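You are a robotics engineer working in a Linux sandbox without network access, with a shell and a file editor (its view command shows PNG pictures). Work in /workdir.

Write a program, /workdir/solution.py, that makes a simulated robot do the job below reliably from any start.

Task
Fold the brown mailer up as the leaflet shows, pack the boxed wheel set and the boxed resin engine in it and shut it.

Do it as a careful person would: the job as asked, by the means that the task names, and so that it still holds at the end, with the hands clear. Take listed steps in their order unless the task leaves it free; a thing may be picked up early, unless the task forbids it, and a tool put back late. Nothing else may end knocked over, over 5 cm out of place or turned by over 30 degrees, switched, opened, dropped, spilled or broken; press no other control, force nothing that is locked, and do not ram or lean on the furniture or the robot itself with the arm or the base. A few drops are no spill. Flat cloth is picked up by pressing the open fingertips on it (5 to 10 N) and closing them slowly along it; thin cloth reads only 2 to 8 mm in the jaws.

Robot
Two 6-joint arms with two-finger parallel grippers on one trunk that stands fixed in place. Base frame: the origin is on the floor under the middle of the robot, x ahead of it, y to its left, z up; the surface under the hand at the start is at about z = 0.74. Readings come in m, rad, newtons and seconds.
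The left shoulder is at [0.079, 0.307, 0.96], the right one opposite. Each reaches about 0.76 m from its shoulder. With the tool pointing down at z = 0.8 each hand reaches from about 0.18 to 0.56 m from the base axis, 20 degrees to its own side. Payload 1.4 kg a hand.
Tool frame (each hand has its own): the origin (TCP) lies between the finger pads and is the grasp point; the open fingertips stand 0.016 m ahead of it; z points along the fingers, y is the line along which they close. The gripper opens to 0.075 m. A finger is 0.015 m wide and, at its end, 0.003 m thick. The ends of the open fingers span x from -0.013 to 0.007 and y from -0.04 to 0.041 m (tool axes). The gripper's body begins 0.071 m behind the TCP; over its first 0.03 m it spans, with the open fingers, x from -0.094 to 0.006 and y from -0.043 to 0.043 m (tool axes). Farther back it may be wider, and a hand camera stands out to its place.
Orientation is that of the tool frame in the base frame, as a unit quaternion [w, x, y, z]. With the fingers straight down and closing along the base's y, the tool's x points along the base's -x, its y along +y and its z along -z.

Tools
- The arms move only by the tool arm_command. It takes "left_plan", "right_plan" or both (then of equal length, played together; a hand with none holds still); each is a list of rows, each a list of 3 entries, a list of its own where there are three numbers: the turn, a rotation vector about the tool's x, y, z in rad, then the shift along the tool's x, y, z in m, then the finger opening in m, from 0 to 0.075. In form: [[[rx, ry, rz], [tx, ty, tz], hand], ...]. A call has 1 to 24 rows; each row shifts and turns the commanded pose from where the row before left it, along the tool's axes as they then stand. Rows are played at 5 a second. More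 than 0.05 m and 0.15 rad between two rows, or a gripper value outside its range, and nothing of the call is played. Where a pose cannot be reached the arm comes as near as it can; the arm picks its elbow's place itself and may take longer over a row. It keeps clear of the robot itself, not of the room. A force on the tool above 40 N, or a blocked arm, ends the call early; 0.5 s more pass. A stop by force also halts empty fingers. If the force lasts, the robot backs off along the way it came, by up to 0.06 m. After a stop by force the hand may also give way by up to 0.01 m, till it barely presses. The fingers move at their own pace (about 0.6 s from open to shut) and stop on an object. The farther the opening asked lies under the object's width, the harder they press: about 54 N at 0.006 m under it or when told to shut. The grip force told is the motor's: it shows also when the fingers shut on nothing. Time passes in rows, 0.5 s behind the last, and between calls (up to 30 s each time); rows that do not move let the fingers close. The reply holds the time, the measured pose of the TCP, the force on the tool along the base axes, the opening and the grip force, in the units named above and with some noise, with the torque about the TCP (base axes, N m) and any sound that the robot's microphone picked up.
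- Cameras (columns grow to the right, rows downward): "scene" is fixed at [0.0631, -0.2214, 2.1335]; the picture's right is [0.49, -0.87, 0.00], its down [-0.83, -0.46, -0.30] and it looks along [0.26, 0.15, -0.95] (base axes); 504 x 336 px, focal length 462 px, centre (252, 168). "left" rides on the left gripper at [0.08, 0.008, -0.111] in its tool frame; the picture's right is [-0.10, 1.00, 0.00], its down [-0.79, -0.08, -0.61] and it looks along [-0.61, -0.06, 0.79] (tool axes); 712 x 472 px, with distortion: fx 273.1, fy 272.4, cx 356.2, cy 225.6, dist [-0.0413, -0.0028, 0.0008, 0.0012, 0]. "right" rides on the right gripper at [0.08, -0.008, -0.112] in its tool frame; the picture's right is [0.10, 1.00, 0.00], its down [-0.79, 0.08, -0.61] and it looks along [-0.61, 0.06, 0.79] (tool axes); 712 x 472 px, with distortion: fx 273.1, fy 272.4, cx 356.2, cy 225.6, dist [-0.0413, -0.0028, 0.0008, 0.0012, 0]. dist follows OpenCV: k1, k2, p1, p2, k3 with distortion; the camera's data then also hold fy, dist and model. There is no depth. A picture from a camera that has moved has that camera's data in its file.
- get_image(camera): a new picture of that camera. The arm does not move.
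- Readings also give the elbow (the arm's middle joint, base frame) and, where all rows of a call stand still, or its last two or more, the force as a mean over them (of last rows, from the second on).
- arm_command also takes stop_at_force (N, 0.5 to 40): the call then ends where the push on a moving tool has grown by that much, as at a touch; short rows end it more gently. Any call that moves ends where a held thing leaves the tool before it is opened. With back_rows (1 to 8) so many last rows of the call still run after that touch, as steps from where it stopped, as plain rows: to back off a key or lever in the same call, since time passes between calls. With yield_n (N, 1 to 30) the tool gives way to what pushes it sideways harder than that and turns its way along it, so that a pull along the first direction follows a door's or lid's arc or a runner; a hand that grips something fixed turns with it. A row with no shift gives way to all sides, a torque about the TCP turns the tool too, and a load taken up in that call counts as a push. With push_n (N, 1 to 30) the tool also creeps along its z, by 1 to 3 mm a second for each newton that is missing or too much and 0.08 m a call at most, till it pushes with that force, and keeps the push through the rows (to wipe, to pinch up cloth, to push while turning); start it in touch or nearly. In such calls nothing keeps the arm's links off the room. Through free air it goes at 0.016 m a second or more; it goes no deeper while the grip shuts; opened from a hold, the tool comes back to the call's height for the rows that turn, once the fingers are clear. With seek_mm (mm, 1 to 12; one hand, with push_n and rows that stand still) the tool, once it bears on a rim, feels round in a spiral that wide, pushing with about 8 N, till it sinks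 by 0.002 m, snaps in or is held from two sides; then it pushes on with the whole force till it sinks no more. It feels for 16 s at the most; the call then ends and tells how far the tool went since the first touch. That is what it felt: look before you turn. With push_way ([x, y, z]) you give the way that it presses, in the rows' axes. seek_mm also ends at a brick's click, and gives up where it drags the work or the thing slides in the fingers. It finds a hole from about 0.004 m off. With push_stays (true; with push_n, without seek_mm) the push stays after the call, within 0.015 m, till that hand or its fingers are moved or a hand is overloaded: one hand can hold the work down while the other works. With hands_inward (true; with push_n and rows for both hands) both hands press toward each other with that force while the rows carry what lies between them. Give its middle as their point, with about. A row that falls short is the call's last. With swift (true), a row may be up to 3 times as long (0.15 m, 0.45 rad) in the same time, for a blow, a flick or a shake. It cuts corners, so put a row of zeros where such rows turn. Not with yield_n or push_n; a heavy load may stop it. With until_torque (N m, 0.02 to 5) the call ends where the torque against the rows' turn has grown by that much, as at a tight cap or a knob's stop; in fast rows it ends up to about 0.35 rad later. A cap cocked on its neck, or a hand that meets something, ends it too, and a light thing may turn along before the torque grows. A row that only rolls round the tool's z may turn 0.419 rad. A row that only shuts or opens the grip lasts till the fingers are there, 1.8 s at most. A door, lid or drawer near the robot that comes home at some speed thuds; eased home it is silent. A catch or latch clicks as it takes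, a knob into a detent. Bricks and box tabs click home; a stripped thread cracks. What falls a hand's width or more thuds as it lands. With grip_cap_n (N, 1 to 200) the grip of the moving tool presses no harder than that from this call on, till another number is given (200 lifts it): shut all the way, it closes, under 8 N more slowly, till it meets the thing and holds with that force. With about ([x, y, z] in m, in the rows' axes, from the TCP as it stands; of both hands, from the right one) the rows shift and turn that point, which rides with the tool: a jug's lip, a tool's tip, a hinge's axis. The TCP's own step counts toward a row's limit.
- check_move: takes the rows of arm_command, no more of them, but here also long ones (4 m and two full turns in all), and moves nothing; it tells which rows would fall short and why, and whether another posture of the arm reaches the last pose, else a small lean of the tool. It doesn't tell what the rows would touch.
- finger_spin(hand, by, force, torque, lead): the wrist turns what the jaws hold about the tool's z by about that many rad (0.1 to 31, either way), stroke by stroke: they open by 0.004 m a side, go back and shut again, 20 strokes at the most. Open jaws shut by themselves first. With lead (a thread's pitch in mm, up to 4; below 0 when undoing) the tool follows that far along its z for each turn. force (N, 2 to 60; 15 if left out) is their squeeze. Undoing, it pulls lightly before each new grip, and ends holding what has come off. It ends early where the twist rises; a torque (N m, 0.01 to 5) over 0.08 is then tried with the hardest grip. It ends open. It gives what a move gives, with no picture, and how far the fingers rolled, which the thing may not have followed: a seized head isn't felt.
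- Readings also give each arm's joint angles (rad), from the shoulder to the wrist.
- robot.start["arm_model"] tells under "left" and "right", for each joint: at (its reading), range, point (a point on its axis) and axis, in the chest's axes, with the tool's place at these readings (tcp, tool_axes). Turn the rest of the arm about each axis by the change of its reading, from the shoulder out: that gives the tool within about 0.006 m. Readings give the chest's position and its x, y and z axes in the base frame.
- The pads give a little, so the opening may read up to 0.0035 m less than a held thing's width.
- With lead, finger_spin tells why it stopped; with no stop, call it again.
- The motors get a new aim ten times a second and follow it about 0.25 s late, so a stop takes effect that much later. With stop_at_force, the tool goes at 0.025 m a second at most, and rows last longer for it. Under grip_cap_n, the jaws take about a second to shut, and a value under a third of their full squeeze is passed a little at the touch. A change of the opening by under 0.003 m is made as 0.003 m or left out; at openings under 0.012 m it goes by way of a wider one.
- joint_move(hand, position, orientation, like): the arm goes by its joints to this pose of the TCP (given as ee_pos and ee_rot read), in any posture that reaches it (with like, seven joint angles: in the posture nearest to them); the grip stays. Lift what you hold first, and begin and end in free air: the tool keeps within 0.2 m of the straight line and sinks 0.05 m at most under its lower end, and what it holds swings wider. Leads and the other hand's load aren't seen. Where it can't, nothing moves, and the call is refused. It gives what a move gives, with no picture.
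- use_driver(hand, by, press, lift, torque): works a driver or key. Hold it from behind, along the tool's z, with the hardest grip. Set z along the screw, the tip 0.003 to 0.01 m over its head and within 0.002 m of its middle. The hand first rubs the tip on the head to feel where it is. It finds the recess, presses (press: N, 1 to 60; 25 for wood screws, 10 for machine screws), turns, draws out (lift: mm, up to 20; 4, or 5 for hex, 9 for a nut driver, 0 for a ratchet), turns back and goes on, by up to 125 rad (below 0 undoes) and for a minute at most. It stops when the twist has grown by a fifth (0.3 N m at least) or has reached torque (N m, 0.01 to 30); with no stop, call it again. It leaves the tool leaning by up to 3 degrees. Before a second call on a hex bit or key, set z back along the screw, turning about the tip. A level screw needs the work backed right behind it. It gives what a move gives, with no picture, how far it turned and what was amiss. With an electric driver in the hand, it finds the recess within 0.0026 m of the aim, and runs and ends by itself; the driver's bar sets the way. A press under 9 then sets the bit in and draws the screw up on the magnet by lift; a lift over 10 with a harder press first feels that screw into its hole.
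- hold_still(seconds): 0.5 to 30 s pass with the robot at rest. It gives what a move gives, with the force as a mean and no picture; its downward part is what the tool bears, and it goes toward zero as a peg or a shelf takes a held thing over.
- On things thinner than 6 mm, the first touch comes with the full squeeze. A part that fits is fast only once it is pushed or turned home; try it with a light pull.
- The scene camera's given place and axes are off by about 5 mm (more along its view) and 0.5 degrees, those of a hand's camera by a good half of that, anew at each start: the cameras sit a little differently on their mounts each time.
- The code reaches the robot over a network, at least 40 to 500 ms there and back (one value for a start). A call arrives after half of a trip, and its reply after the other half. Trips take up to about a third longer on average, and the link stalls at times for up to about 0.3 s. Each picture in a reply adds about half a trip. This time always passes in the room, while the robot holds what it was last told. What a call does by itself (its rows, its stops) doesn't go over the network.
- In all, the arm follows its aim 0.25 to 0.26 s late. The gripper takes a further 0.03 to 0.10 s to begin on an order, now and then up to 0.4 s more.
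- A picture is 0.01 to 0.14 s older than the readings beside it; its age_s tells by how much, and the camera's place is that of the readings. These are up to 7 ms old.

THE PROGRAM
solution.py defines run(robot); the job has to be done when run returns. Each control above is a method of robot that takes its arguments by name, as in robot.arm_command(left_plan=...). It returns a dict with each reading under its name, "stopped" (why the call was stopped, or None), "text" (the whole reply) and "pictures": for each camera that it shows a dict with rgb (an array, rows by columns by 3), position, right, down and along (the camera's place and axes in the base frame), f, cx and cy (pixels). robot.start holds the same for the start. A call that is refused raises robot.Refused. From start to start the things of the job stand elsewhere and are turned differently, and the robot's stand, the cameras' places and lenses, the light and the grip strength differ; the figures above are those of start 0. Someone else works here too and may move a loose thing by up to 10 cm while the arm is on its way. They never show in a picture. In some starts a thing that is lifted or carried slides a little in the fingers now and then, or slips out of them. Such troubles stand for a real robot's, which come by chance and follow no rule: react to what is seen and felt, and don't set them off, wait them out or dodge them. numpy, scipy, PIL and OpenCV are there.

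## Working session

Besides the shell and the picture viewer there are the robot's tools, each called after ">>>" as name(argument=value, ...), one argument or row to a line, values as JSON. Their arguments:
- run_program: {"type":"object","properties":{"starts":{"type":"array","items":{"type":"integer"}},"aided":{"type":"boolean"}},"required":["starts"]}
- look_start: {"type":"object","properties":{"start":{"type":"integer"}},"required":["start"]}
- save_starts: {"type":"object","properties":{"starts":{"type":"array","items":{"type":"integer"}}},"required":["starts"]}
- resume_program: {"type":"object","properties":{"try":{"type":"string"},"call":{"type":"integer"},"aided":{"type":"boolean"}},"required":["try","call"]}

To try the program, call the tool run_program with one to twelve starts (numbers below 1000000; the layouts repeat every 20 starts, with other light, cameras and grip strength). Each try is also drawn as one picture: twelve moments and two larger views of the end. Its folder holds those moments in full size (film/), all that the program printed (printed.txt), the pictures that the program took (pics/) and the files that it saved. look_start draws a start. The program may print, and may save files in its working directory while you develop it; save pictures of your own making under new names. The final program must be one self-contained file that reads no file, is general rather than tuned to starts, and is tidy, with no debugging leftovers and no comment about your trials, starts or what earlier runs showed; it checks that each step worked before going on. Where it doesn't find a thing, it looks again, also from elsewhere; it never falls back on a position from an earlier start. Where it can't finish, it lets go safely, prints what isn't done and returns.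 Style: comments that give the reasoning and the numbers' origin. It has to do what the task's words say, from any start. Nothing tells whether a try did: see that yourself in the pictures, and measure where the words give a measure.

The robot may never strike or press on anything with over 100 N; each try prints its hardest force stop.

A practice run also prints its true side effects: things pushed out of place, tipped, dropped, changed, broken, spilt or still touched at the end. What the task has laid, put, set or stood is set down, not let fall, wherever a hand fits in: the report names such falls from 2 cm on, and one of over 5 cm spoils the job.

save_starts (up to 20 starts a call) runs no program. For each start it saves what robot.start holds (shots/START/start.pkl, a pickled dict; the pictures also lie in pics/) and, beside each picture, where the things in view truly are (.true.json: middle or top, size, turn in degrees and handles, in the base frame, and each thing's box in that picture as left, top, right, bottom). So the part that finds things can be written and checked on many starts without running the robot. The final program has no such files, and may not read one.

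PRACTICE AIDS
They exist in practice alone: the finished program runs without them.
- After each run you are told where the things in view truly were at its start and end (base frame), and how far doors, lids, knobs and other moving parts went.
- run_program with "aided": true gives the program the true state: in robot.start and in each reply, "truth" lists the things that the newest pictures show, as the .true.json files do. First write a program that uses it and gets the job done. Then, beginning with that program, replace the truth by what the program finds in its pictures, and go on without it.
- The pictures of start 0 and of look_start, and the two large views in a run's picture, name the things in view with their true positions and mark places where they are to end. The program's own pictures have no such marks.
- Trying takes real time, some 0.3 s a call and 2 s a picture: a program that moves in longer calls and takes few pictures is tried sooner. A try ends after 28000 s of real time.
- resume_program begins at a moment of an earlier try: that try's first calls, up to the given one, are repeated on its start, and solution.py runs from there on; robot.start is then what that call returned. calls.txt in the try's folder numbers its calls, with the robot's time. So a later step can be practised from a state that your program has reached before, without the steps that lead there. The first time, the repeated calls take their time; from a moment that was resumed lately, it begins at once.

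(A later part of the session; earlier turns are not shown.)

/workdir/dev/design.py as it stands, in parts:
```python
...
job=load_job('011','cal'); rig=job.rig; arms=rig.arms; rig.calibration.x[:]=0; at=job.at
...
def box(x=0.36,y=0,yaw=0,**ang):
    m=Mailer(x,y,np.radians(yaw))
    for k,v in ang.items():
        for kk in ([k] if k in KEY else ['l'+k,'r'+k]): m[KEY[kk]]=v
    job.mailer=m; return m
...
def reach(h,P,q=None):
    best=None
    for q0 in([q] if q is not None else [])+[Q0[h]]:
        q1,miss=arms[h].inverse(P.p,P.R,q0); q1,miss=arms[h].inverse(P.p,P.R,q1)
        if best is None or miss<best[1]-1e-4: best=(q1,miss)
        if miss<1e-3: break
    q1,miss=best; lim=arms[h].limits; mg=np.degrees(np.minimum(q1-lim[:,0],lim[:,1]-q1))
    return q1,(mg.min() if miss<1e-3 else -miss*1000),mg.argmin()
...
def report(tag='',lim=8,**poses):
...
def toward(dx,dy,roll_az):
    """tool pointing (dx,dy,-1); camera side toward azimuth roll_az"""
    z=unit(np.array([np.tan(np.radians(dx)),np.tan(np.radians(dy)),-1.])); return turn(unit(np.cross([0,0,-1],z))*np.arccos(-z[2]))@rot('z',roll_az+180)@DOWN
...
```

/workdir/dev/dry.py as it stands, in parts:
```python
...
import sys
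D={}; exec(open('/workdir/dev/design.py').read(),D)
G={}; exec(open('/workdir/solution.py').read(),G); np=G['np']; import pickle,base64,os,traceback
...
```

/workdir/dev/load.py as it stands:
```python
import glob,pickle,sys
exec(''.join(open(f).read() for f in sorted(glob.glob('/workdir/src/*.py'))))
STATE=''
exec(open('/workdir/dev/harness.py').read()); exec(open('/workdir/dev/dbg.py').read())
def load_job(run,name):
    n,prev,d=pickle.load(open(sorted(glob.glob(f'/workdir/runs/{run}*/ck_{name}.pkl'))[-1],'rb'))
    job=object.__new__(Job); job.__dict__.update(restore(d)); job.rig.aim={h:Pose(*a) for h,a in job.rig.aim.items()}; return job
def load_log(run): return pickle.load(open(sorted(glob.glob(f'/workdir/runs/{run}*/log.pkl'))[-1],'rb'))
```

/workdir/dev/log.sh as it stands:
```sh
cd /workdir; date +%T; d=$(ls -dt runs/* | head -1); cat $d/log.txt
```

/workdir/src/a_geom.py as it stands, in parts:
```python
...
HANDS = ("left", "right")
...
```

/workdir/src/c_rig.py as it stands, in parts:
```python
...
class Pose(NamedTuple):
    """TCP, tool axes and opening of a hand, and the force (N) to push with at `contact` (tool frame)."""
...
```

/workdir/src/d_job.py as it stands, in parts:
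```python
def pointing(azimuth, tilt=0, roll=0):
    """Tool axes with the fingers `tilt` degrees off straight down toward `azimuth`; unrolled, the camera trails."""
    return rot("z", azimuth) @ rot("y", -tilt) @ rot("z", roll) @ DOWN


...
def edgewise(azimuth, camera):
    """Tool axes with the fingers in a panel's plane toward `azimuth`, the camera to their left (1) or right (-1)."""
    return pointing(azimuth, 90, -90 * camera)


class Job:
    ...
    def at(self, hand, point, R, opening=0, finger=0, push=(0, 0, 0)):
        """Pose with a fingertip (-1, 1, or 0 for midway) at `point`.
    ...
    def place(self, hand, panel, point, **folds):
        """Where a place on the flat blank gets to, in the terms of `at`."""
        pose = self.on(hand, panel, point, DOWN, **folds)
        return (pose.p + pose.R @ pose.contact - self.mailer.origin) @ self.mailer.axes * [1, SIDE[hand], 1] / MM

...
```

>>> resume_program(
  try="073_start16",
  call=262,
  aided=true,
)

```text
start 16: the program ran to its end; ended at 711 s after 32 calls; force stops 0; side effects: none; picture: runs/075_start16/film.png
truly, at the start (base frame, m): brown mailer middle [0.39, -0.045, 0.741], turned -90.0 degrees; boxed wheel set middle [0.571, 0.189, 0.749], turned -130.0 degrees; brown mailer inside top [0.394, -0.045, 0.743], turned -90.0 degrees; boxed resin engine middle [0.573, -0.282, 0.749], turned -49.0 degrees; brown mailer right inner wall middle [0.39, -0.239, 0.741], turned to 0.0 degrees (shut 90.0, open 0.0); brown mailer right wall top middle [0.39, -0.205, 0.741], turned to 0.0 degrees (shut 90.0, open 0.0); brown mailer right front ear middle [0.303, -0.16, 0.741], turned to -0.0 degrees (shut 90.0, open 0.0); brown mailer left inner wall middle [0.389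, 0.149, 0.741], turned to 0.0 degrees (shut 90.0, open 0.0); folded blue t-shirt middle [0.56, 0.653, 0.771], turned -89.0 degrees; brown mailer right outer wall middle [0.39, -0.17, 0.741], turned to -0.0 degrees (shut 90.0, open 0.0); folded blue t-shirt middle [0.563, 0.657, 0.75], turned -91.0 degrees; brown mailer left wall top middle [0.389, 0.115, 0.741], turned to 0.0 degrees (shut 90.0, open 0.0)
truly, at the end (base frame, m): brown mailer middle [0.402, -0.011, 0.741], turned -91.0 degrees; boxed wheel set middle [0.571, 0.189, 0.749], turned -130.0 degrees; brown mailer inside top [0.406, -0.011, 0.743], turned -91.0 degrees; boxed resin engine middle [0.573, -0.282, 0.749], turned -49.0 degrees; brown mailer right lid wing middle [0.459, -0.118, 0.86], turned to 0.4 degrees (shut 90.0, open 0.0); brown mailer right wall top middle [0.4, -0.102, 0.804], turned to 92.3 degrees (shut 90.0, open 0.0); brown mailer right front ear middle [0.368, -0.101, 0.772], turned to 89.5 degrees (shut 90.0, open 0.0); brown mailer right outer wall middle [0.4, -0.105, 0.773], turned to 89.6 degrees (shut 90.0, open 0.0); brown mailer right inner wall middle [0.4, -0.098, 0.773], turned to 87.0 degrees (shut 90.0, open 0.0); brown mailer left lid wing middle [0.468, 0.092, 0.86], turned to -11.4 degrees (shut 90.0, open 0.0); brown mailer left wall top middle [0.404, 0.079, 0.804], turned to 93.0 degrees (shut 90.0, open 0.0); brown mailer right back ear middle [0.432, -0.102, 0.772], turned to 89.5 degrees (shut 90.0, open 0.0); brown mailer left front ear middle [0.373, 0.08, 0.772], turned to 89.5 degrees (shut 90.0, open 0.0); folded blue t-shirt middle [0.56, 0.653, 0.771], turned -89.0 degrees; brown mailer left outer wall middle [0.404, 0.082, 0.773], turned to 89.6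 degrees (shut 90.0, open 0.0); brown mailer left inner wall middle [0.404, 0.075, 0.773], turned to 86.4 degrees (shut 90.0, open 0.0)
truly, parts that move: brown mailer right inner wall turns from 90 (shut) to 0 (open) degrees: 0 at the start, 0 to 137.4 on the way, 87 at the end; brown mailer right wall top turns from 90 (shut) to 0 (open) degrees: 0 at the start, 0 to 93.3 on the way, 92.3 at the end; brown mailer right front ear turns from 90 (shut) to 0 (open) degrees: -0 at the start, -0 to 90 on the way, 89.5 at the end; brown mailer left inner wall turns from 90 (shut) to 0 (open) degrees: 0 at the start, 0 to 99.4 on the way, 86.4 at the end; brown mailer right outer wall turns from 90 (shut) to 0 (open) degrees: -0 at the start, -0 to 90.5 on the way, 89.6 at the end; brown mailer left wall top turns from 90 (shut) to 0 (open) degrees: 0 at the start, 0 to 94.1 on the way, 93 at the end; brown mailer tuck flap turns from 90 (shut) to 0 (open) degrees: 0.2 at the start, 0.2 to 0.2 on the way, 0.2 at the end; brown mailer left lid wing turns from 90 (shut) to 0 (open) degrees: -11.4 at the start, -11.4 to -11.4 on the way, -11.4 at the end
```

```bash
cd /workdir; sh dev/log.sh
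```

```text
20:38:41
CKPT rightpinched 272
{'M': (397, -8, 2, 1, 1), 'wheel': (571, 189, 0, -130, 0), 'resin': (573, -282, 0, -49, 0), 'rfe': 90, 'rt': 49, 'ro': 90, 'ri': 126, 'li': 99, 'lt': 80, 'lfe': 90, 'lo': 90, 'F': 88, 'rbe': 90, 'lbe': 90, 'B': 90, 'lw': -11, 'L': -1, 'T': 0, 'rw': 0}
273  L -3,-31,79|-4,-21,67 F-0.7,1.9,1.6 g15/0 M=(396,-9,2,1,1) rt=52 ri=125 
274  L -2,-80,20|-2,-70,9 F-0.1,0.8,1.1 g15/0 M=(400,-10,2,0,1) rt=54 ri=124 L=-2 
275  L -1,-77,11|-1,-67,0 F-0.7,0.8,-8.2 g14/0 M=(400,-11,1,0,0) 
276  L -1,-86,23|-1,-65,0 F-0.1,-0.1,-9.5 g30/0 M=(400,-12,1,-1,0) rt=55 ri=123 
277  R -24,91,87 F-0.0,-0.0,-0.8 M=(400,-12,0,-1,0) ri=122 rt=56 
278  R -29,92,67 F0.1,0.0,-10.4 ri=116 rt=62 
279  L -1,-87,24|-1,-65,0 F-0.3,-0.2,-9.4 g33/0 ri=117 rt=63 
280  R -33,93,61 F-0.3,0.2,-23.0 ri=97 rt=83 F=89 {'heard': 'click, click'}
281  R -34,95,58 F-0.8,0.4,-24.4 ri=95 rt=85 
282  R -37,97,118 F0.1,-0.1,-0.3 B=89 
283  L -2,-76,15|-2,-67,6 F-0.2,0.7,0.3 g12/0 rt=84 L=-1 
284  L -1,20,159|-1,29,150 F-0.5,0.9,1.1 g12/0  
CKPT right 284
285  L -113,433,185 F0.1,-0.1,-0.9  
286  R -13,88,81 F-0.4,0.3,0.6 g2/0 M=(400,-12,1,-1,0) 
287  R -17,89,61 F-0.4,0.2,-23.5 g2/0 M=(400,-12,0,-1,0) rt=93 ri=87 
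288  R -20,91,122 F-0.1,-0.0,-0.7 g2/0 rt=92 
289  R -105,409,185 F0.4,0.1,-0.8  
290  L -9,85,82 F0.2,-0.2,-0.2 g2/0 M=(400,-12,1,-1,1) L=-2 
291  L -13,86,61 F-0.4,0.0,-23.3 g2/2 M=(402,-11,0,-1,0) lt=94 li=86 
292  L -10,85,120 F0.1,-0.1,0.2 g2/0 lt=93 
293  L -114,433,181 F0.1,-0.1,1.5 R -104,409,184 F0.3,0.1,-0.2  
CKPT box 293
294 pic scene  
CKPT end 294
```

```bash
cd /workdir; cat > dev/d1.py <<'E'
exec(open('/workdir/dev/design.py').read())
on=job.on
B=dict(F=88,B=90,fe=90,be=90,o=90,t=90,i=90)
X=0.39
box(X,**B); H=at('right',(-58,65,48),pointing(-90,35),3)
print('flap')
for az in(-130,-120):
  for L,T in((0,0),(-10,50),(-15,100),(-15,120),(0,115)):
    box(X,L=L,T=T,**B); report((az,L,T),4,left=on('left','flap',(260,58,0),edgewise(az,-1),3),right=H)
print('wing')
for w in(0,60,110,130):
    box(X,T=68,lw=w,**B); report(w,4,left=on('left','wing',(187,121,0),edgewise(-145,-1),3),right=H)
print('push')
for L,w in((0,70),(0,100),(25,100),(50,95)):
    box(X,T=68,w=w,L=L,**B); report((L,w),4,**{h:at(h,job.place(h,'wing',(190,121,-1.4)),toward(15,-38,170),0) for h in HANDS})
import json
for s in range(20):
    T=json.load(open(sorted(glob.glob(f'shots/{s}/pics/*scene.true.json'))[0])); T=T if isinstance(T,list) else T['things']; out=''
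    for t in T:
        if t['name'].startswith('boxed'):
            c=np.array(t['centre']); h='left' if c[1]>0 else 'right'; r=[]
            for tilt in(20,):
              for a in(0,180):
                R=pointing(t['yaw']+a,tilt); r.append(round(reach(h,Pose(np.r_[c[:2],.744]-R@[.004,0,.016],R,0))[1]))
            out+=' %s %s %d %s'%(t['name'][6:11],(c[:2]*1000).astype(int),t['yaw'],r); sz=t['size']
    print(s,out)
print(sz)
E
python3 dev/d1.py
```

```text
flap
(-130, 0, 0) |L j4:40 T:0(f+1@8) |R j3:48 F:-1(f+1@8) rt:4(f-1@26) ri:4(f-1@26) |gap 116 hg 88
(-130, -10, 50) |L j3:45 T:0(f-1@8) |R j3:48 F:-1(f+1@8) rt:4(f-1@26) ri:4(f-1@26) |gap 108 hg 84
(-130, -15, 100) |L j4:-10 T:0(f+1@24) |R j3:48 F:-1(f+1@8) rt:4(f-1@26) ri:4(f-1@26) |gap 88 hg 65
(-130, -15, 120) |L j4:-59 T:0(f-1@23) |R j3:48 F:-1(f+1@8) rt:4(f-1@26) ri:4(f-1@26) |gap 88 hg 64
(-130, 0, 115) |L j4:-87 T:0(f+1@0) |R j3:48 F:-1(f+1@8) rt:4(f-1@26) ri:4(f-1@26) |gap 93 hg 63
(-120, 0, 0) |L j5:31 T:0(f+1@8) |R j3:48 F:-1(f+1@8) rt:4(f-1@26) ri:4(f-1@26) |gap 117 hg 92
(-120, -10, 50) |L j3:43 T:0(f-1@8) |R j3:48 F:-1(f+1@8) rt:4(f-1@26) ri:4(f-1@26) |gap 111 hg 86
(-120, -15, 100) |L j4:-8 T:0(f+1@24) |R j3:48 F:-1(f+1@8) rt:4(f-1@26) ri:4(f-1@26) |gap 104 hg 69
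(-120, -15, 120) |L j4:-48 T:0(f-1@8) |R j3:48 F:-1(f+1@8) rt:4(f-1@26) ri:4(f-1@26) |gap 105 hg 64
(-120, 0, 115) |L j6:-71 T:0(f-1@24) |R j3:48 F:-1(f+1@8) rt:4(f-1@26) ri:4(f-1@26) |gap 97 hg 64
wing
0 |L j4:39 lw:0(f+1@8) |R j3:48 F:-1(f+1@8) rt:4(f-1@26) ri:4(f-1@26) |gap 148 hg 99
60 |L j3:56 T:-1(f-1@38) lw:0(f-1@0) |R j3:48 F:-1(f+1@8) rt:4(f-1@26) ri:4(f-1@26) |gap 119 hg 83
110 |L j4:50 T:-11(u-1@63) lw:0(f+1@16) |R j3:48 F:-1(f+1@8) rt:4(f-1@26) ri:4(f-1@26) |gap 38 hg 24
130 |L j4:30 T:-11(u+1@62) lw:0(f+1@0) |R j3:48 F:-1(f+1@8) rt:4(f-1@26) ri:4(f-1@26) |gap 6 hg -13
push
(0, 70) |L j5:56 lw:-1(f-1@0) |R j5:56 rw:-1(f+1@0) |gap 189 hg 99
(0, 100) |L j5:57 T:1(f-1@31) lw:-1(f+1@0) |R j5:57 T:1(f+1@31) rw:-1(f+1@0) |gap 150 hg 99
(25, 100) |L j3:57 L:-1(f-1@28) lw:-1(f+1@0) |R j3:57 L:-1(f+1@28) rw:-1(f+1@0) |gap 150 hg 99
(50, 95) |L j3:50 L:1(f-1@22) lw:-1(f-1@0) |R j3:50 L:1(f+1@22) rw:-1(f+1@0) |gap 157 hg 99
0  wheel [546 172] 159 [-175, 58] resin [ 514 -368] 169 [-181, 66]
1  wheel [630 296] 58 [-13, -45] resin [ 651 -251] -89 [-46, -46]
2  wheel [441 213] 124 [-66, 64] resin [ 524 -290] 24 [63, -126]
3  wheel [580 222] -167 [-134, 51] resin [ 573 -329] 27 [52, -108]
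4  wheel [413 161] -80 [59, -24] resin [ 447 -366] -110 [14, 36]
5  wheel [575 110] 26 [35, -66] resin [ 493 -431] 103 [-20, 53]
6  wheel [522 329] -111 [-5, 49] resin [ 491 -198] -38 [58, -45]
7  wheel [571 209] -21 [54, -164] resin [ 510 -314] -120 [-15, 53]
8  wheel [387 225] 115 [-41, 50] resin [ 441 -203] -78 [23, 28]
9  wheel [381 300] 38 [45, -76] resin [ 423 -276] 128 [-31, 59]
10  wheel [388 240] -169 [-119, 46] resin [ 477 -295] -16 [69, -139]
11  wheel [482 266] -141 [-66, 64] resin [ 568 -283] 60 [42, -26]
12  wheel [509 297] 158 [-128, 66] resin [ 502 -194] -144 [-126, 65]
13  wheel [502 267] 129 [-58, 60] resin [ 510 -259] -137 [-83, 62]
14  wheel [446 226] -135 [-32, 62] resin [ 469 -280] -44 [65, -57]
15  wheel [502 341] 119 [-2, 51] resin [ 457 -259] 113 [7, 44]
16  wheel [571 189] -130 [-32, 36] resin [ 573 -282] -49 [44, -47]
17  wheel [518 260] 20 [64, -120] resin [ 520 -241] -103 [4, 46]
18  wheel [396 325] -56 [52, -20] resin [ 437 -251] -59 [50, -3]
19  wheel [475 149] 132 [-110, 66] resin [ 440 -417] 96 [-1, 50]
[0.075, 0.045, 0.018]
```

```bash
cd /workdir && wc -l src/*.py dev/*.py && cat src/a_geom.py
```

```text
  265 src/a_geom.py
  241 src/b_vision.py
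  161 src/c_rig.py
   74 src/d_job.py
  181 src/e_fold.py
   27 dev/d1.py
   14 dev/dbg.py
   90 dev/design.py
   49 dev/dry.py
   21 dev/e1.py
   29 dev/e2.py
   18 dev/fit1.py
   34 dev/fit2.py
   21 dev/fitk.py
   41 dev/fitkeep.py
   17 dev/fitkeep2.py
   13 dev/fric.py
   17 dev/handshape.py
   94 dev/harness.py
    5 dev/keepmodel.py
   43 dev/kin.py
   19 dev/layouts.py
   12 dev/layouts2.py
   72 dev/lib0.py
    8 dev/load.py
   15 dev/mk.py
   65 dev/model0.py
   15 dev/show.py
   21 dev/t_cal.py
    9 dev/tab.py
   18 dev/vis0.py
   11 dev/why.py
   13 dev/x1.py
   12 dev/x2.py
 1745 total
import itertools
import re
from typing import NamedTuple

import cv2
import numpy as np
from scipy.ndimage import gaussian_filter1d
from scipy.spatial.transform import Rotation

HANDS = ("left", "right")
SIDE = {"left": 1, "right": -1}
OTHER = {"left": "right", "right": "left"}
TABLE = 0.74                      # table top; the calibration refers each arm to it
DOWN = np.diag([-1.0, 1.0, -1.0])  # fingers straight down, closing along y
OPEN = 0.075
MM = 0.001
CAMERA = np.array([0.08, 0.0, -0.111])   # a hand camera's place in its tool frame


# --------------------------------------------------------------------------- geometry

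def turn(vector):
    """Rotation matrix of a rotation vector."""
    return cv2.Rodrigues(np.asarray(vector, float))[0]


def rot(axis, degrees):
    return turn(np.eye(3)["xyz".index(axis)] * np.radians(degrees))


def rotvec(matrix):
    return Rotation.from_matrix(matrix).as_rotvec()


def unit(v):
    return v / (np.linalg.norm(v, axis=-1, keepdims=True) + 1e-12)


def dot(a, b):
    return (a * b).sum(-1)


def read_pose(reply, hand):
    w, x, y, z = reply[hand + "_ee_rot"]
    return np.array(reply[hand + "_ee_pos"]), Rotation.from_quat([x, y, z, w]).as_matrix()


class Arm:
    """Kinematics of one arm, and a linear model of how its true pose differs from the read one."""

    JOINTS = [0, 1, 3, 4, 5, 6]   # the third of the seven readings is a dummy
    # Spread of the error terms: six joint zeros, sag of four joints, shift and tilt of the arm's foot.
    SPREAD = np.r_[np.radians([0.7, 1.0, 1.0, 3.5, 3.0, 3.0]), np.radians([0.5, 0.4, 0.6, 0.6]),
                   0.013, 0.011, 0.008, np.radians([0.8, 1.2])]
    STIFFNESS = np.array([80, 80, 80, 10, 10, 10])   # N m / rad: motor torque over the joint's lag
    DRAG = np.radians([0.17, 0.4, 0.35, 0.25, 0.25, 0.28])   # friction leaves a joint this far behind

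    def __init__(self, model, chest):
        j = self.JOINTS
        self.q0 = np.array(model["at"])[j]
        self.limits = np.array(model["range"])[j]
        self.points = np.array(model["point"])[j] + chest
        self.axes = unit(np.array(model["axis"])[j])
        self.tcp = np.array(model["tcp"]) + chest
        self.tool = turn(rotvec(np.array(model["tool_axes"]).T))

    def forward(self, q):
        """TCP, tool axes, and a point and the direction of each joint's axis."""
        R, t, points, axes = np.eye(3), np.zeros(3), [], []
        for point, axis, angle in zip(self.points, self.axes, q - self.q0):
            points.append(R @ point + t)
            axes.append(R @ axis)
            R = R @ turn(axis * angle)
            t = points[-1] - R @ point
        return R @ self.tcp + t, R @ self.tool, np.array(points), np.array(axes)

    def inverse(self, p, R, q):
        """Joint angles for a pose, starting from q, and by how much (m) they miss it."""
        low, high = (self.limits + [0.03, -0.03]).T
        for _ in range(30):
            p1, R1, points, axes = self.forward(q)
            miss = np.r_[p - p1, 0.2 * rotvec(R @ R1.T)]
            J = np.vstack([np.cross(axes, p1 - points).T, 0.2 * axes.T])
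            J = J * np.where(J.T @ miss > 0, q < high, q > low)
            step = np.linalg.solve(J.T @ J + 1e-4 * np.eye(6), J.T @ miss)
            if np.abs(step).max() < 2e-4:
                break
            q = np.clip(q + step * min(1.0, 0.4 / np.abs(step).max()), low, high)
        return q, np.linalg.norm(miss)

    def jacobian(self, q, at):
        """Shift of the point `at` and turn of the tool for each joint's turn."""
        _, _, points, axes = self.forward(q)
        return np.vstack([np.cross(axes, at - points).T, axes.T])

    def lead(self, q, at, force):
        """The joint angles to command so that the soft arm stands at q and pushes with `force` at `at`."""
        q = q + force @ self.jacobian(q, at)[:3] / self.STIFFNESS
        return np.clip(q, self.limits[:, 0] + 0.03, self.limits[:, 1] - 0.03)

    def error_basis(self, q, at):
        """Shift of the point `at` and turn of the tool for each error term."""
        _, R, points, axes = self.forward(q)
        J = self.jacobian(q, at)
        # A joint sags with the lever of the hand's weight, here as a share of the longest lever.
        lever = dot(axes, np.cross(points[5] - points, [0, 0, -1.0]))[1:5] / [0.45, 0.3, 0.11, 0.04]
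        tilt = np.vstack([np.cross(np.eye(3)[:2], at - points[0]).T, np.eye(3)[:, :2]])
        return np.hstack([J, J[:, 1:5] * lever, np.eye(6)[:, :3], tilt])


# --------------------------------------------------------------------------- the mailer

# Mailer frame: origin on the table under the middle of the bottom, x toward the lid, y to the left.
# Sizes in mm, as measured on the flat blank.
CARD = 2.8
HALF_X, HALF_Y, WALL = 56.5, 93.3, 63.0


def _panels():
    """name: (parent, point on the crease, its axis, outline); a fold counts positive inward."""
    def both(points):
        return points + [(x, -y) for x, y in points[::-1]]

    panels = {
        "bottom": (None, (0, 0), (0, 0), both([(-56.5, 93.3), (56.5, 93.3)])),
        "front": ("bottom", (-56.5, 0), (0, 1), both([(-119.4, 90), (-56.5, 90)])),
        "back": ("bottom", (56.5, 0), (0, -1), both([(56.5, 90), (119.4, 90)])),
        "lid": ("back", (119.4, 0), (0, -1), both([(119.4, 83), (229.2, 83)])),
        "flap": ("lid", (229.2, 0), (0, -1), both([(229.2, 82), (262, 82), (273, 79), (281, 71), (284, 60)])),
    }
    ear = [(58.5, 90), (58.5, 140), (62, 143.5), (100.5, 143.5), (114, 120), (117, 90)]
    wing = [(120.5, 83), (123, 99), (131, 112), (144, 124), (166, 139), (200, 139.5), (220, 83)]
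    for hand, s in SIDE.items():
        for name, parent, y0, outline in (
                ("front ear", "front", 90, [(-x, y) for x, y in ear]),
                ("back ear", "back", 90, ear),
                ("outer", "bottom", 93.3, [(-56.5, 93.3), (-56.5, 156.3), (56.5, 156.3), (56.5, 93.3)]),
                ("top", hand + " outer", 156.3, [(-54, 156.3), (-53.5, 163.1), (53.5, 163.1), (54, 156.3)]),
                ("inner", hand + " top", 163.1, [(-53.5, 163.1), (-50.5, 225), (50.5, 225), (53.5, 163.1)]),
                ("wing", "lid", 83, wing)):
            panels[f"{hand} {name}"] = (parent, (0, s * y0), (s, 0), [(x, s * y) for x, y in outline])
    return panels


PANELS = _panels()
NAMES = list(PANELS)


def panel_name(hand, name):
    """The full name of a panel; of a pair, the one on that hand's side."""
    name = name.replace("_", " ")
    return name if name in PANELS else f"{hand} {name}"


def _sides(name):
    """(start, end, outward normal) of each side of a panel's outline, in m."""
    corners = np.array([(x, y, 0) for x, y in PANELS[name][3]]) * MM
    for a, b in zip(corners, np.roll(corners, -1, 0)):
        normal = unit(np.cross(b - a, [0, 0, 1]))
        yield a, b, normal * np.sign(normal @ (a - corners.mean(0)))


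def _marks():
    """Points every 4 mm along cut edges and creases: panel, place, outward normal, is-crease."""
    def on_crease(point, name):
        _, (x, y), axis, outline = PANELS[name]
        k = 1 if axis[0] else 0
        ends = [c[1 - k] for c in outline if c[k] == (x, y)[k]]
        return abs(point[k] / MM - (x, y)[k]) < 0.1 and min(ends) - 8 < point[1 - k] / MM < max(ends) + 8

    rows = []
    for i, name in enumerate(NAMES):
        children = [n for n in NAMES if PANELS[n][0] == name]
        for a, b, normal in _sides(name):
            count = int(np.linalg.norm(b - a) / 0.004)
            for share in (np.arange(count if count > 1 else 0) + 0.5) / max(count, 1):
                point = a + (b - a) * share
                if not any(on_crease(point, child) for child in children):
                    rows.append((i, point, normal, i > 0 and on_crease(point, name)))
    return [np.array(column) for column in zip(*rows)]


MARK_PANEL, MARK_AT, MARK_NORMAL, MARK_CREASE = _marks()
BOUNDS = [np.array([np.r_[n, -n @ a] for a, _, n in _sides(name)]) for name in NAMES]


def _carried(name, by):
    return name is not None and (name == by or _carried(PANELS[name][0], by))


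CARRIES = np.array([[_carried(name, by) for name in NAMES] for by in NAMES])


class Mailer:
    """state: x, y, yaw, then the fold angle (rad) of each panel but the bottom."""

    def __init__(self, x, y, yaw):
        self.state = np.r_[x, y, yaw, np.zeros(len(NAMES) - 1)]

    @staticmethod
    def index(name):
        return 2 + NAMES.index(name)

    def __getitem__(self, name):
        return float(np.degrees(self.state[self.index(name)]))

    def __setitem__(self, name, degrees):
        self.state[self.index(name)] = np.radians(degrees)

    def moved(self, change):
        other = Mailer(0, 0, 0)
        other.state = self.state + change
        return other

    def folded(self, hand, **folds):
        other = self.moved(0)
        for name, degrees in folds.items():
            other[panel_name(hand, name)] = degrees
        return other

    @property
    def axes(self):
        return turn([0, 0, self.state[2]])

    @property
    def origin(self):
        return np.array([self.state[0], self.state[1], TABLE])

    def frames(self):
        """For each panel the turn and shift that take its flat mid-plane to the base frame."""
        Rs, ts = [self.axes], [self.origin + [0, 0, CARD / 2 * MM]]
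        for name in NAMES[1:]:
            parent, point, axis, _ = PANELS[name]
            k, point = NAMES.index(parent), np.array([*point, 0]) * MM
            Rs.append(Rs[k] @ turn(np.array([*axis, 0]) * self.state[self.index(name)]))
            ts.append(ts[k] + Rs[k] @ point - Rs[-1] @ point)
        return np.array(Rs), np.array(ts)

    def marks(self, eye):
        """The marks that no panel hides from `eye`: index, place, outward normal, face normal."""
        Rs, ts = self.frames()
        R = Rs[MARK_PANEL]
        at = np.einsum("nij,nj->ni", R, MARK_AT) + ts[MARK_PANEL]
        seen = np.ones(len(at), bool)
        for Rk, tk, bounds in zip(Rs, ts, BOUNDS):
            a, e = (at - tk) @ Rk, (eye - tk) @ Rk
            behind = a[:, 2] * np.sign(e[2]) < -0.001
            hit = a + (e - a) * (a[:, 2] / (a[:, 2] - e[2] + 1e-12))[:, None]
            seen &= ~(behind & (hit @ bounds[:, :3].T + bounds[:, 3] < 0.002).all(1))
        k = np.flatnonzero(seen)
        return k, at[k], np.einsum("nij,nj->ni", R[k], MARK_NORMAL[k]), R[k, :, 2]

    def motion(self, k, at):
        """How the marks k move with each entry of the state: (marks, state, 3)."""
        Rs, ts = self.frames()
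        out = np.zeros((len(k), len(self.state), 3))
        out[:, 0, 0] = out[:, 1, 1] = 1
        out[:, 2] = np.cross([0, 0, 1], at - self.origin)
        for i, name in enumerate(NAMES[1:], 1):
            _, point, axis, _ = PANELS[name]
            pivot = Rs[i] @ [*point, 0] * MM + ts[i]
            out[:, 2 + i] = np.cross(Rs[i] @ [*axis, 0], at - pivot) * CARRIES[i, MARK_PANEL[k]][:, None]
        return out
```

```bash
cd /workdir && cat src/c_rig.py src/d_job.py
```

```text
# --------------------------------------------------------------------------- moving

class Trouble(Exception):
    """A step did not work."""


class Pose(NamedTuple):
    """TCP, tool axes and opening of a hand, and the force (N) to push with at `contact` (tool frame)."""
    p: np.ndarray
    R: np.ndarray
    opening: float
    push: np.ndarray = np.zeros(3)
    contact: np.ndarray = np.zeros(3)

    def toward(self, other, share):
        """Part of the way to another pose, with the contact point going in a straight line."""
        p, _, opening, push, contact = (a + share * (b - a) for a, b in zip(self, other))
        R = self.R @ turn(share * rotvec(self.R.T @ other.R))
        return Pose(p + (self.R + share * (other.R - self.R) - R) @ contact, R, opening, push, contact)

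    def rows_to(self, other, step):
        return max(np.linalg.norm(other.p - self.p) / step, abs(other.opening - self.opening) / (2 * step),
                   np.linalg.norm(rotvec(self.R.T @ other.R)) / min(0.13, 10 * step),
                   np.linalg.norm(other.push - self.push) / min(4, 700 * step))


class Rig:
    """The two arms, moved by their true poses in the base frame."""

    # Corners of the hand in the tool frame: fingertips, palm and camera.
    OUTLINE = np.array([(x, s * y, z) for s in (-1, 1) for x, y, z in
                        ((4, 40, 16), (6, 55, -71), (-94, 55, -71), (105, 22, -102), (105, 22, -138))]) * MM

    def __init__(self, robot):
        self.robot, self.reading = robot, robot.start
        chest = np.array(robot.start["chest position"])
        self.arms = {h: Arm(robot.start["arm_model"][h], chest) for h in HANDS}
        self.calibration = Calibration(self.arms)
        self.command = {h: read_pose(robot.start, h) for h in HANDS}
        self.aim = {h: Pose(*self.command[h], OPEN) for h in HANDS}
        self.slack = {h: np.zeros(6) for h in HANDS}
        self.heard = []

    def joints(self, hand):
        return np.array(self.reading[hand + "_joint angles"])[Arm.JOINTS]

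    def pose(self, hand):
        p, R = read_pose(self.reading, hand)
        shift, twist = self.calibration.error(hand, self.joints(hand))
        return Pose(p + shift, twist @ R, self.reading[hand + "_grip_width"])

    def force(self, hand):
        """The force with which the contact point pushes, from how far the soft joints are bent."""
        arm, (p, R) = self.arms[hand], read_pose(self.reading, hand)
        q = arm.inverse(p, R, self.joints(hand))[0]
        bent = arm.inverse(*self.command[hand], q)[0] - q - self.slack[hand]
        return np.linalg.lstsq((arm.jacobian(q, p + R @ self.aim[hand].contact)[:3] / Arm.STIFFNESS).T, bent, rcond=None)[0]

    def look(self, camera):
        picture = self.robot.get_image(camera=camera)["pictures"][camera]
        if camera == "scene":
            return View(camera, picture)
        return View(camera, picture, self.joints(camera), read_pose(self.reading, camera))

    def ease(self, hand, poses):
        """Least room that the poses leave: degrees to a joint's end, or mm to the robot's own body."""
        arm, q, least = self.arms[hand], np.array([0, 0.2, 1.6, 1.3, 1.57, 0]), np.inf
        for p, R, opening, push, contact in poses:
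            q, miss = arm.inverse(p, R, arm.inverse(p, R, q)[0])
            led = arm.lead(q, p + R @ contact, push)
            p, R, _, _ = arm.forward(led)
            ends = np.degrees(np.minimum(led - arm.limits[:, 0], arm.limits[:, 1] - led)) - [0, 0, 20, 0, 10, 0]
            x, _, z = (p + self.OUTLINE @ R.T).T
            body = np.where(z > 0.88, np.hypot(np.maximum(x - 0.15, 0), z - 0.88), x - 0.15) - 0.015
            least = min(least, ends.min() - miss / MM, body.min() / MM)
        return least

    def solve(self, hand, pose, q):
        """The joint angles near q that truly put the hand at a pose, and by how much (m) they miss it."""
        for _ in range(2):
            shift, twist = self.calibration.error(hand, q)
            q, miss = self.arms[hand].inverse(pose.p - shift, twist.T @ pose.R, q)
        return q, miss

    def reaches(self, hand, pose):
        return self.solve(hand, pose, self.joints(hand))[1] < 0.001

    def plan(self, paths, step):
        """Commanded poses, row by row, that lead each hand through its poses; None if out of reach."""
        rows = {h: [] for h in paths}
        q, last = {h: self.joints(h) for h in paths}, dict(self.aim)
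        slack = dict(self.slack)
        for goals in zip(*paths.values()):
            goals = dict(zip(paths, goals))
            count = 1 + int(max(last[h].rows_to(goal, step) for h, goal in goals.items()))
            for (h, goal), i in itertools.product(goals.items(), range(count)):
                p, R, opening, push, contact = last[h].toward(goal, (i + 1) / count)
                before = q[h]
                for _ in range(2):
                    shift, twist = self.calibration.error(h, q[h])
                    q[h], miss = self.arms[h].inverse(p - shift, twist.T @ R, q[h])
                # Fast rows are in free air, where the nearest pose will do.
                if miss > (0.02 if step > 0.014 else 0.0015):
                    return None
                if rows[h]:
                    slack[h] = np.clip(slack[h] + 2 * (q[h] - before), -Arm.DRAG, Arm.DRAG)
                led = self.arms[h].lead(q[h] + slack[h], p - shift + R @ contact, push)
                rows[h].append(Pose(*self.arms[h].forward(led)[:2], opening))
            last.update(goals)
        self.slack = slack
        return rows

    def move(self, step=0.03, rest=0, squeeze=None, **paths):
        """Lead the named hands through a pose or a list of poses, by at most `step` m a row."""
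        paths = {h: path if isinstance(path, list) else [path] for h, path in paths.items()}
        longest = max(map(len, paths.values()))
        paths = {h: path + path[-1:] * (longest - len(path)) for h, path in paths.items()}
        poses = self.plan(paths, step)
        if poses is None:
            raise Trouble("a pose is out of reach")
        self.aim.update({h: path[-1] for h, path in paths.items()})
        self.play({h: rows + rows[-1:] * rest for h, rows in poses.items()}, squeeze)

    def sweep(self, most, step=0.01, **paths):
        """Move against a load: each leg pushes with the force felt on the last one, up to `most` N."""
        for goals in zip(*paths.values()):
            forces = {h: self.force(h) for h in paths}
            self.move(step, **{h: goal._replace(push=goal.push + forces[h] * min(1, most / (np.linalg.norm(forces[h]) + 1e-9)))
                               for h, goal in zip(paths, goals)})

    def play(self, poses, squeeze):
        """Send commanded poses, 24 to a call."""
        options = {"grip_cap_n": squeeze} if squeeze else {}
        while any(poses.values()):
            # After a stop the command starts again at the measured pose, so the way back may need several rows.
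            now = {h: Pose(*self.command[h], poses[h][0].opening) for h in poses}
            count = int(max(now[h].rows_to(poses[h][0], 0.04) for h in poses))
            poses = {h: [now[h].toward(rows[0], (i + 1) / (count + 1)) for i in range(count)] + rows
                     for h, rows in poses.items()}
            plans = {h + "_plan": [self.row(h, *pose[:3]) for pose in rows[:24]] for h, rows in poses.items()}
            self.reading, options = self.robot.arm_command(**plans, **options), {}
            stop = self.reading["stopped"] or next((key for key in self.reading if "out of reach" in key), None)
            if not stop:
                poses = {h: rows[24:] for h, rows in poses.items()}
                continue
            held = {h: Pose(*self.command[h], self.aim[h].opening) for h in HANDS}
            self.command = {h: read_pose(self.reading, h) for h in HANDS}
            # Card that swings between the fingers counts as a lost thing; that is no reason to give up.
            if "held thing left" not in stop:
                self.aim = {h: Pose(*self.pose(h)[:2], self.aim[h].opening) for h in HANDS}
                raise Trouble(f"a move ended early: {stop}")
            played = int(re.search(r"\d+", stop).group()) - 1
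            left = max(map(len, poses.values())) - played
            poses = {h: poses[h][played:] if h in poses else [held[h]] * left for h in HANDS}

    def row(self, hand, p, R, opening):
        p0, R0 = self.command[hand]
        self.command[hand] = p, R
        return [rotvec(R0.T @ R).tolist(), (R0.T @ (p - p0)).tolist(), float(np.clip(opening, 0, OPEN))]


def pointing(azimuth, tilt=0, roll=0):
    """Tool axes with the fingers `tilt` degrees off straight down toward `azimuth`; unrolled, the camera trails."""
    return rot("z", azimuth) @ rot("y", -tilt) @ rot("z", roll) @ DOWN


def toward(dx, dy, camera):
    """Tool axes with the fingers slanting by dx and dy degrees toward x and y, and the camera at azimuth `camera`."""
    z = unit(np.array([*np.tan(np.radians([dx, dy])), -1]))
    return turn(unit(np.cross([0, 0, -1], z)) * np.arccos(-z[2])) @ rot("z", camera + 180) @ DOWN


def edgewise(azimuth, camera):
    """Tool axes with the fingers in a panel's plane toward `azimuth`, the camera to their left (1) or right (-1)."""
    return pointing(azimuth, 90, -90 * camera)


class Job:
    def __init__(self, robot):
        self.rig = Rig(robot)
        self.mailer = None

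    def at(self, hand, point, R, opening=0, finger=0, push=(0, 0, 0)):
        """Pose with a fingertip (-1, 1, or 0 for midway) at `point`.

        All is in mm and the mailer's frame, written for the left hand and mirrored for the right."""
        mirror = np.array([1, SIDE[hand], 1])
        axes = self.mailer.axes * mirror
        R, tip = axes @ R * mirror, np.array([4, finger * opening / 2, 16]) * mirror * MM
        return Pose(self.mailer.origin + axes @ point * MM - R @ tip, R, opening * MM, axes @ push, tip)

    def on(self, hand, panel, point, R, opening=0, finger=0, push=(0, 0, 0), **folds):
        """As `at`, for a place on the flat blank that is carried along by `panel` as the creases stand, or as `folds` say."""
        shape = self.mailer.folded(hand, **folds)
        carry, origin = (part[NAMES.index(panel_name(hand, panel))] for part in shape.frames())
        carry = carry @ shape.axes.T
        flat = self.at(hand, point, R, opening, finger, push)
        return flat._replace(p=origin + carry @ (flat.p - shape.origin), R=carry @ flat.R)

    def place(self, hand, panel, point, **folds):
        """Where a place on the flat blank gets to, in the terms of `at`."""
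        pose = self.on(hand, panel, point, DOWN, **folds)
        return (pose.p + pose.R @ pose.contact - self.mailer.origin) @ self.mailer.axes * [1, SIDE[hand], 1] / MM

    def park(self, hand, opening=0):
        return Pose(np.array([0.3, SIDE[hand] * 0.42, 0.94]), rot("z", -SIDE[hand] * 30) @ rot("y", -10) @ DOWN, opening)

    def calibrate(self):
        rig, cal = self.rig, self.rig.calibration
        rig.move(**{h: Pose(np.array([0.3, SIDE[h] * 0.2, 0.95]), rot("z", -SIDE[h] * 60) @ DOWN, OPEN) for h in HANDS})
        views = [rig.look(h) for h in HANDS]
        mounted = {v.name: cal.learn_mount(v) for v in views}
        rig.move(**{h: self.park(h) for h in HANDS})
        views.append(rig.look("scene"))
        found = sorted(((search_blank(v), v) for v in views), key=lambda f: -f[0][0])
        blank = Mailer(*found[0][0][1:])
        def learn(view):
            support, cal.x, cal.cov = cal.match(view, blank)
            self.mailer = blank.moved(np.r_[cal.x[cal.PLACE], np.zeros(16)])
            LOG(view.name, int(np.nansum(support)), np.isfinite(support).sum(), self.mailer.state[:3] * [1000, 1000, 57.3])
        for _, view in found:
            learn(view)
        for h in HANDS:
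            for point, azimuth, tilt, roll in (((40, 140, 90), -90, 35, 0), ((30, 40, 150), -50, 15, 0), ((30, 0, 90), -30, 30, 50),
                                               ((60, 0, 70), -50, 5, 0), ((0, 0, 80), -60, 30, -70), ((20, 100, 60), -70, 5, -30)):
                try:
                    rig.move(**{h: self.at(h, point, pointing(azimuth, tilt, roll), 0 if mounted[h] else 75)})
                except Trouble:
                    LOG('skip', h, point)
                    continue
                view = rig.look(h)
                mounted[h] = mounted[h] or cal.learn_mount(view)
                learn(view)
            rig.move(**{h: self.park(h)})
        LOG(mounted)
```

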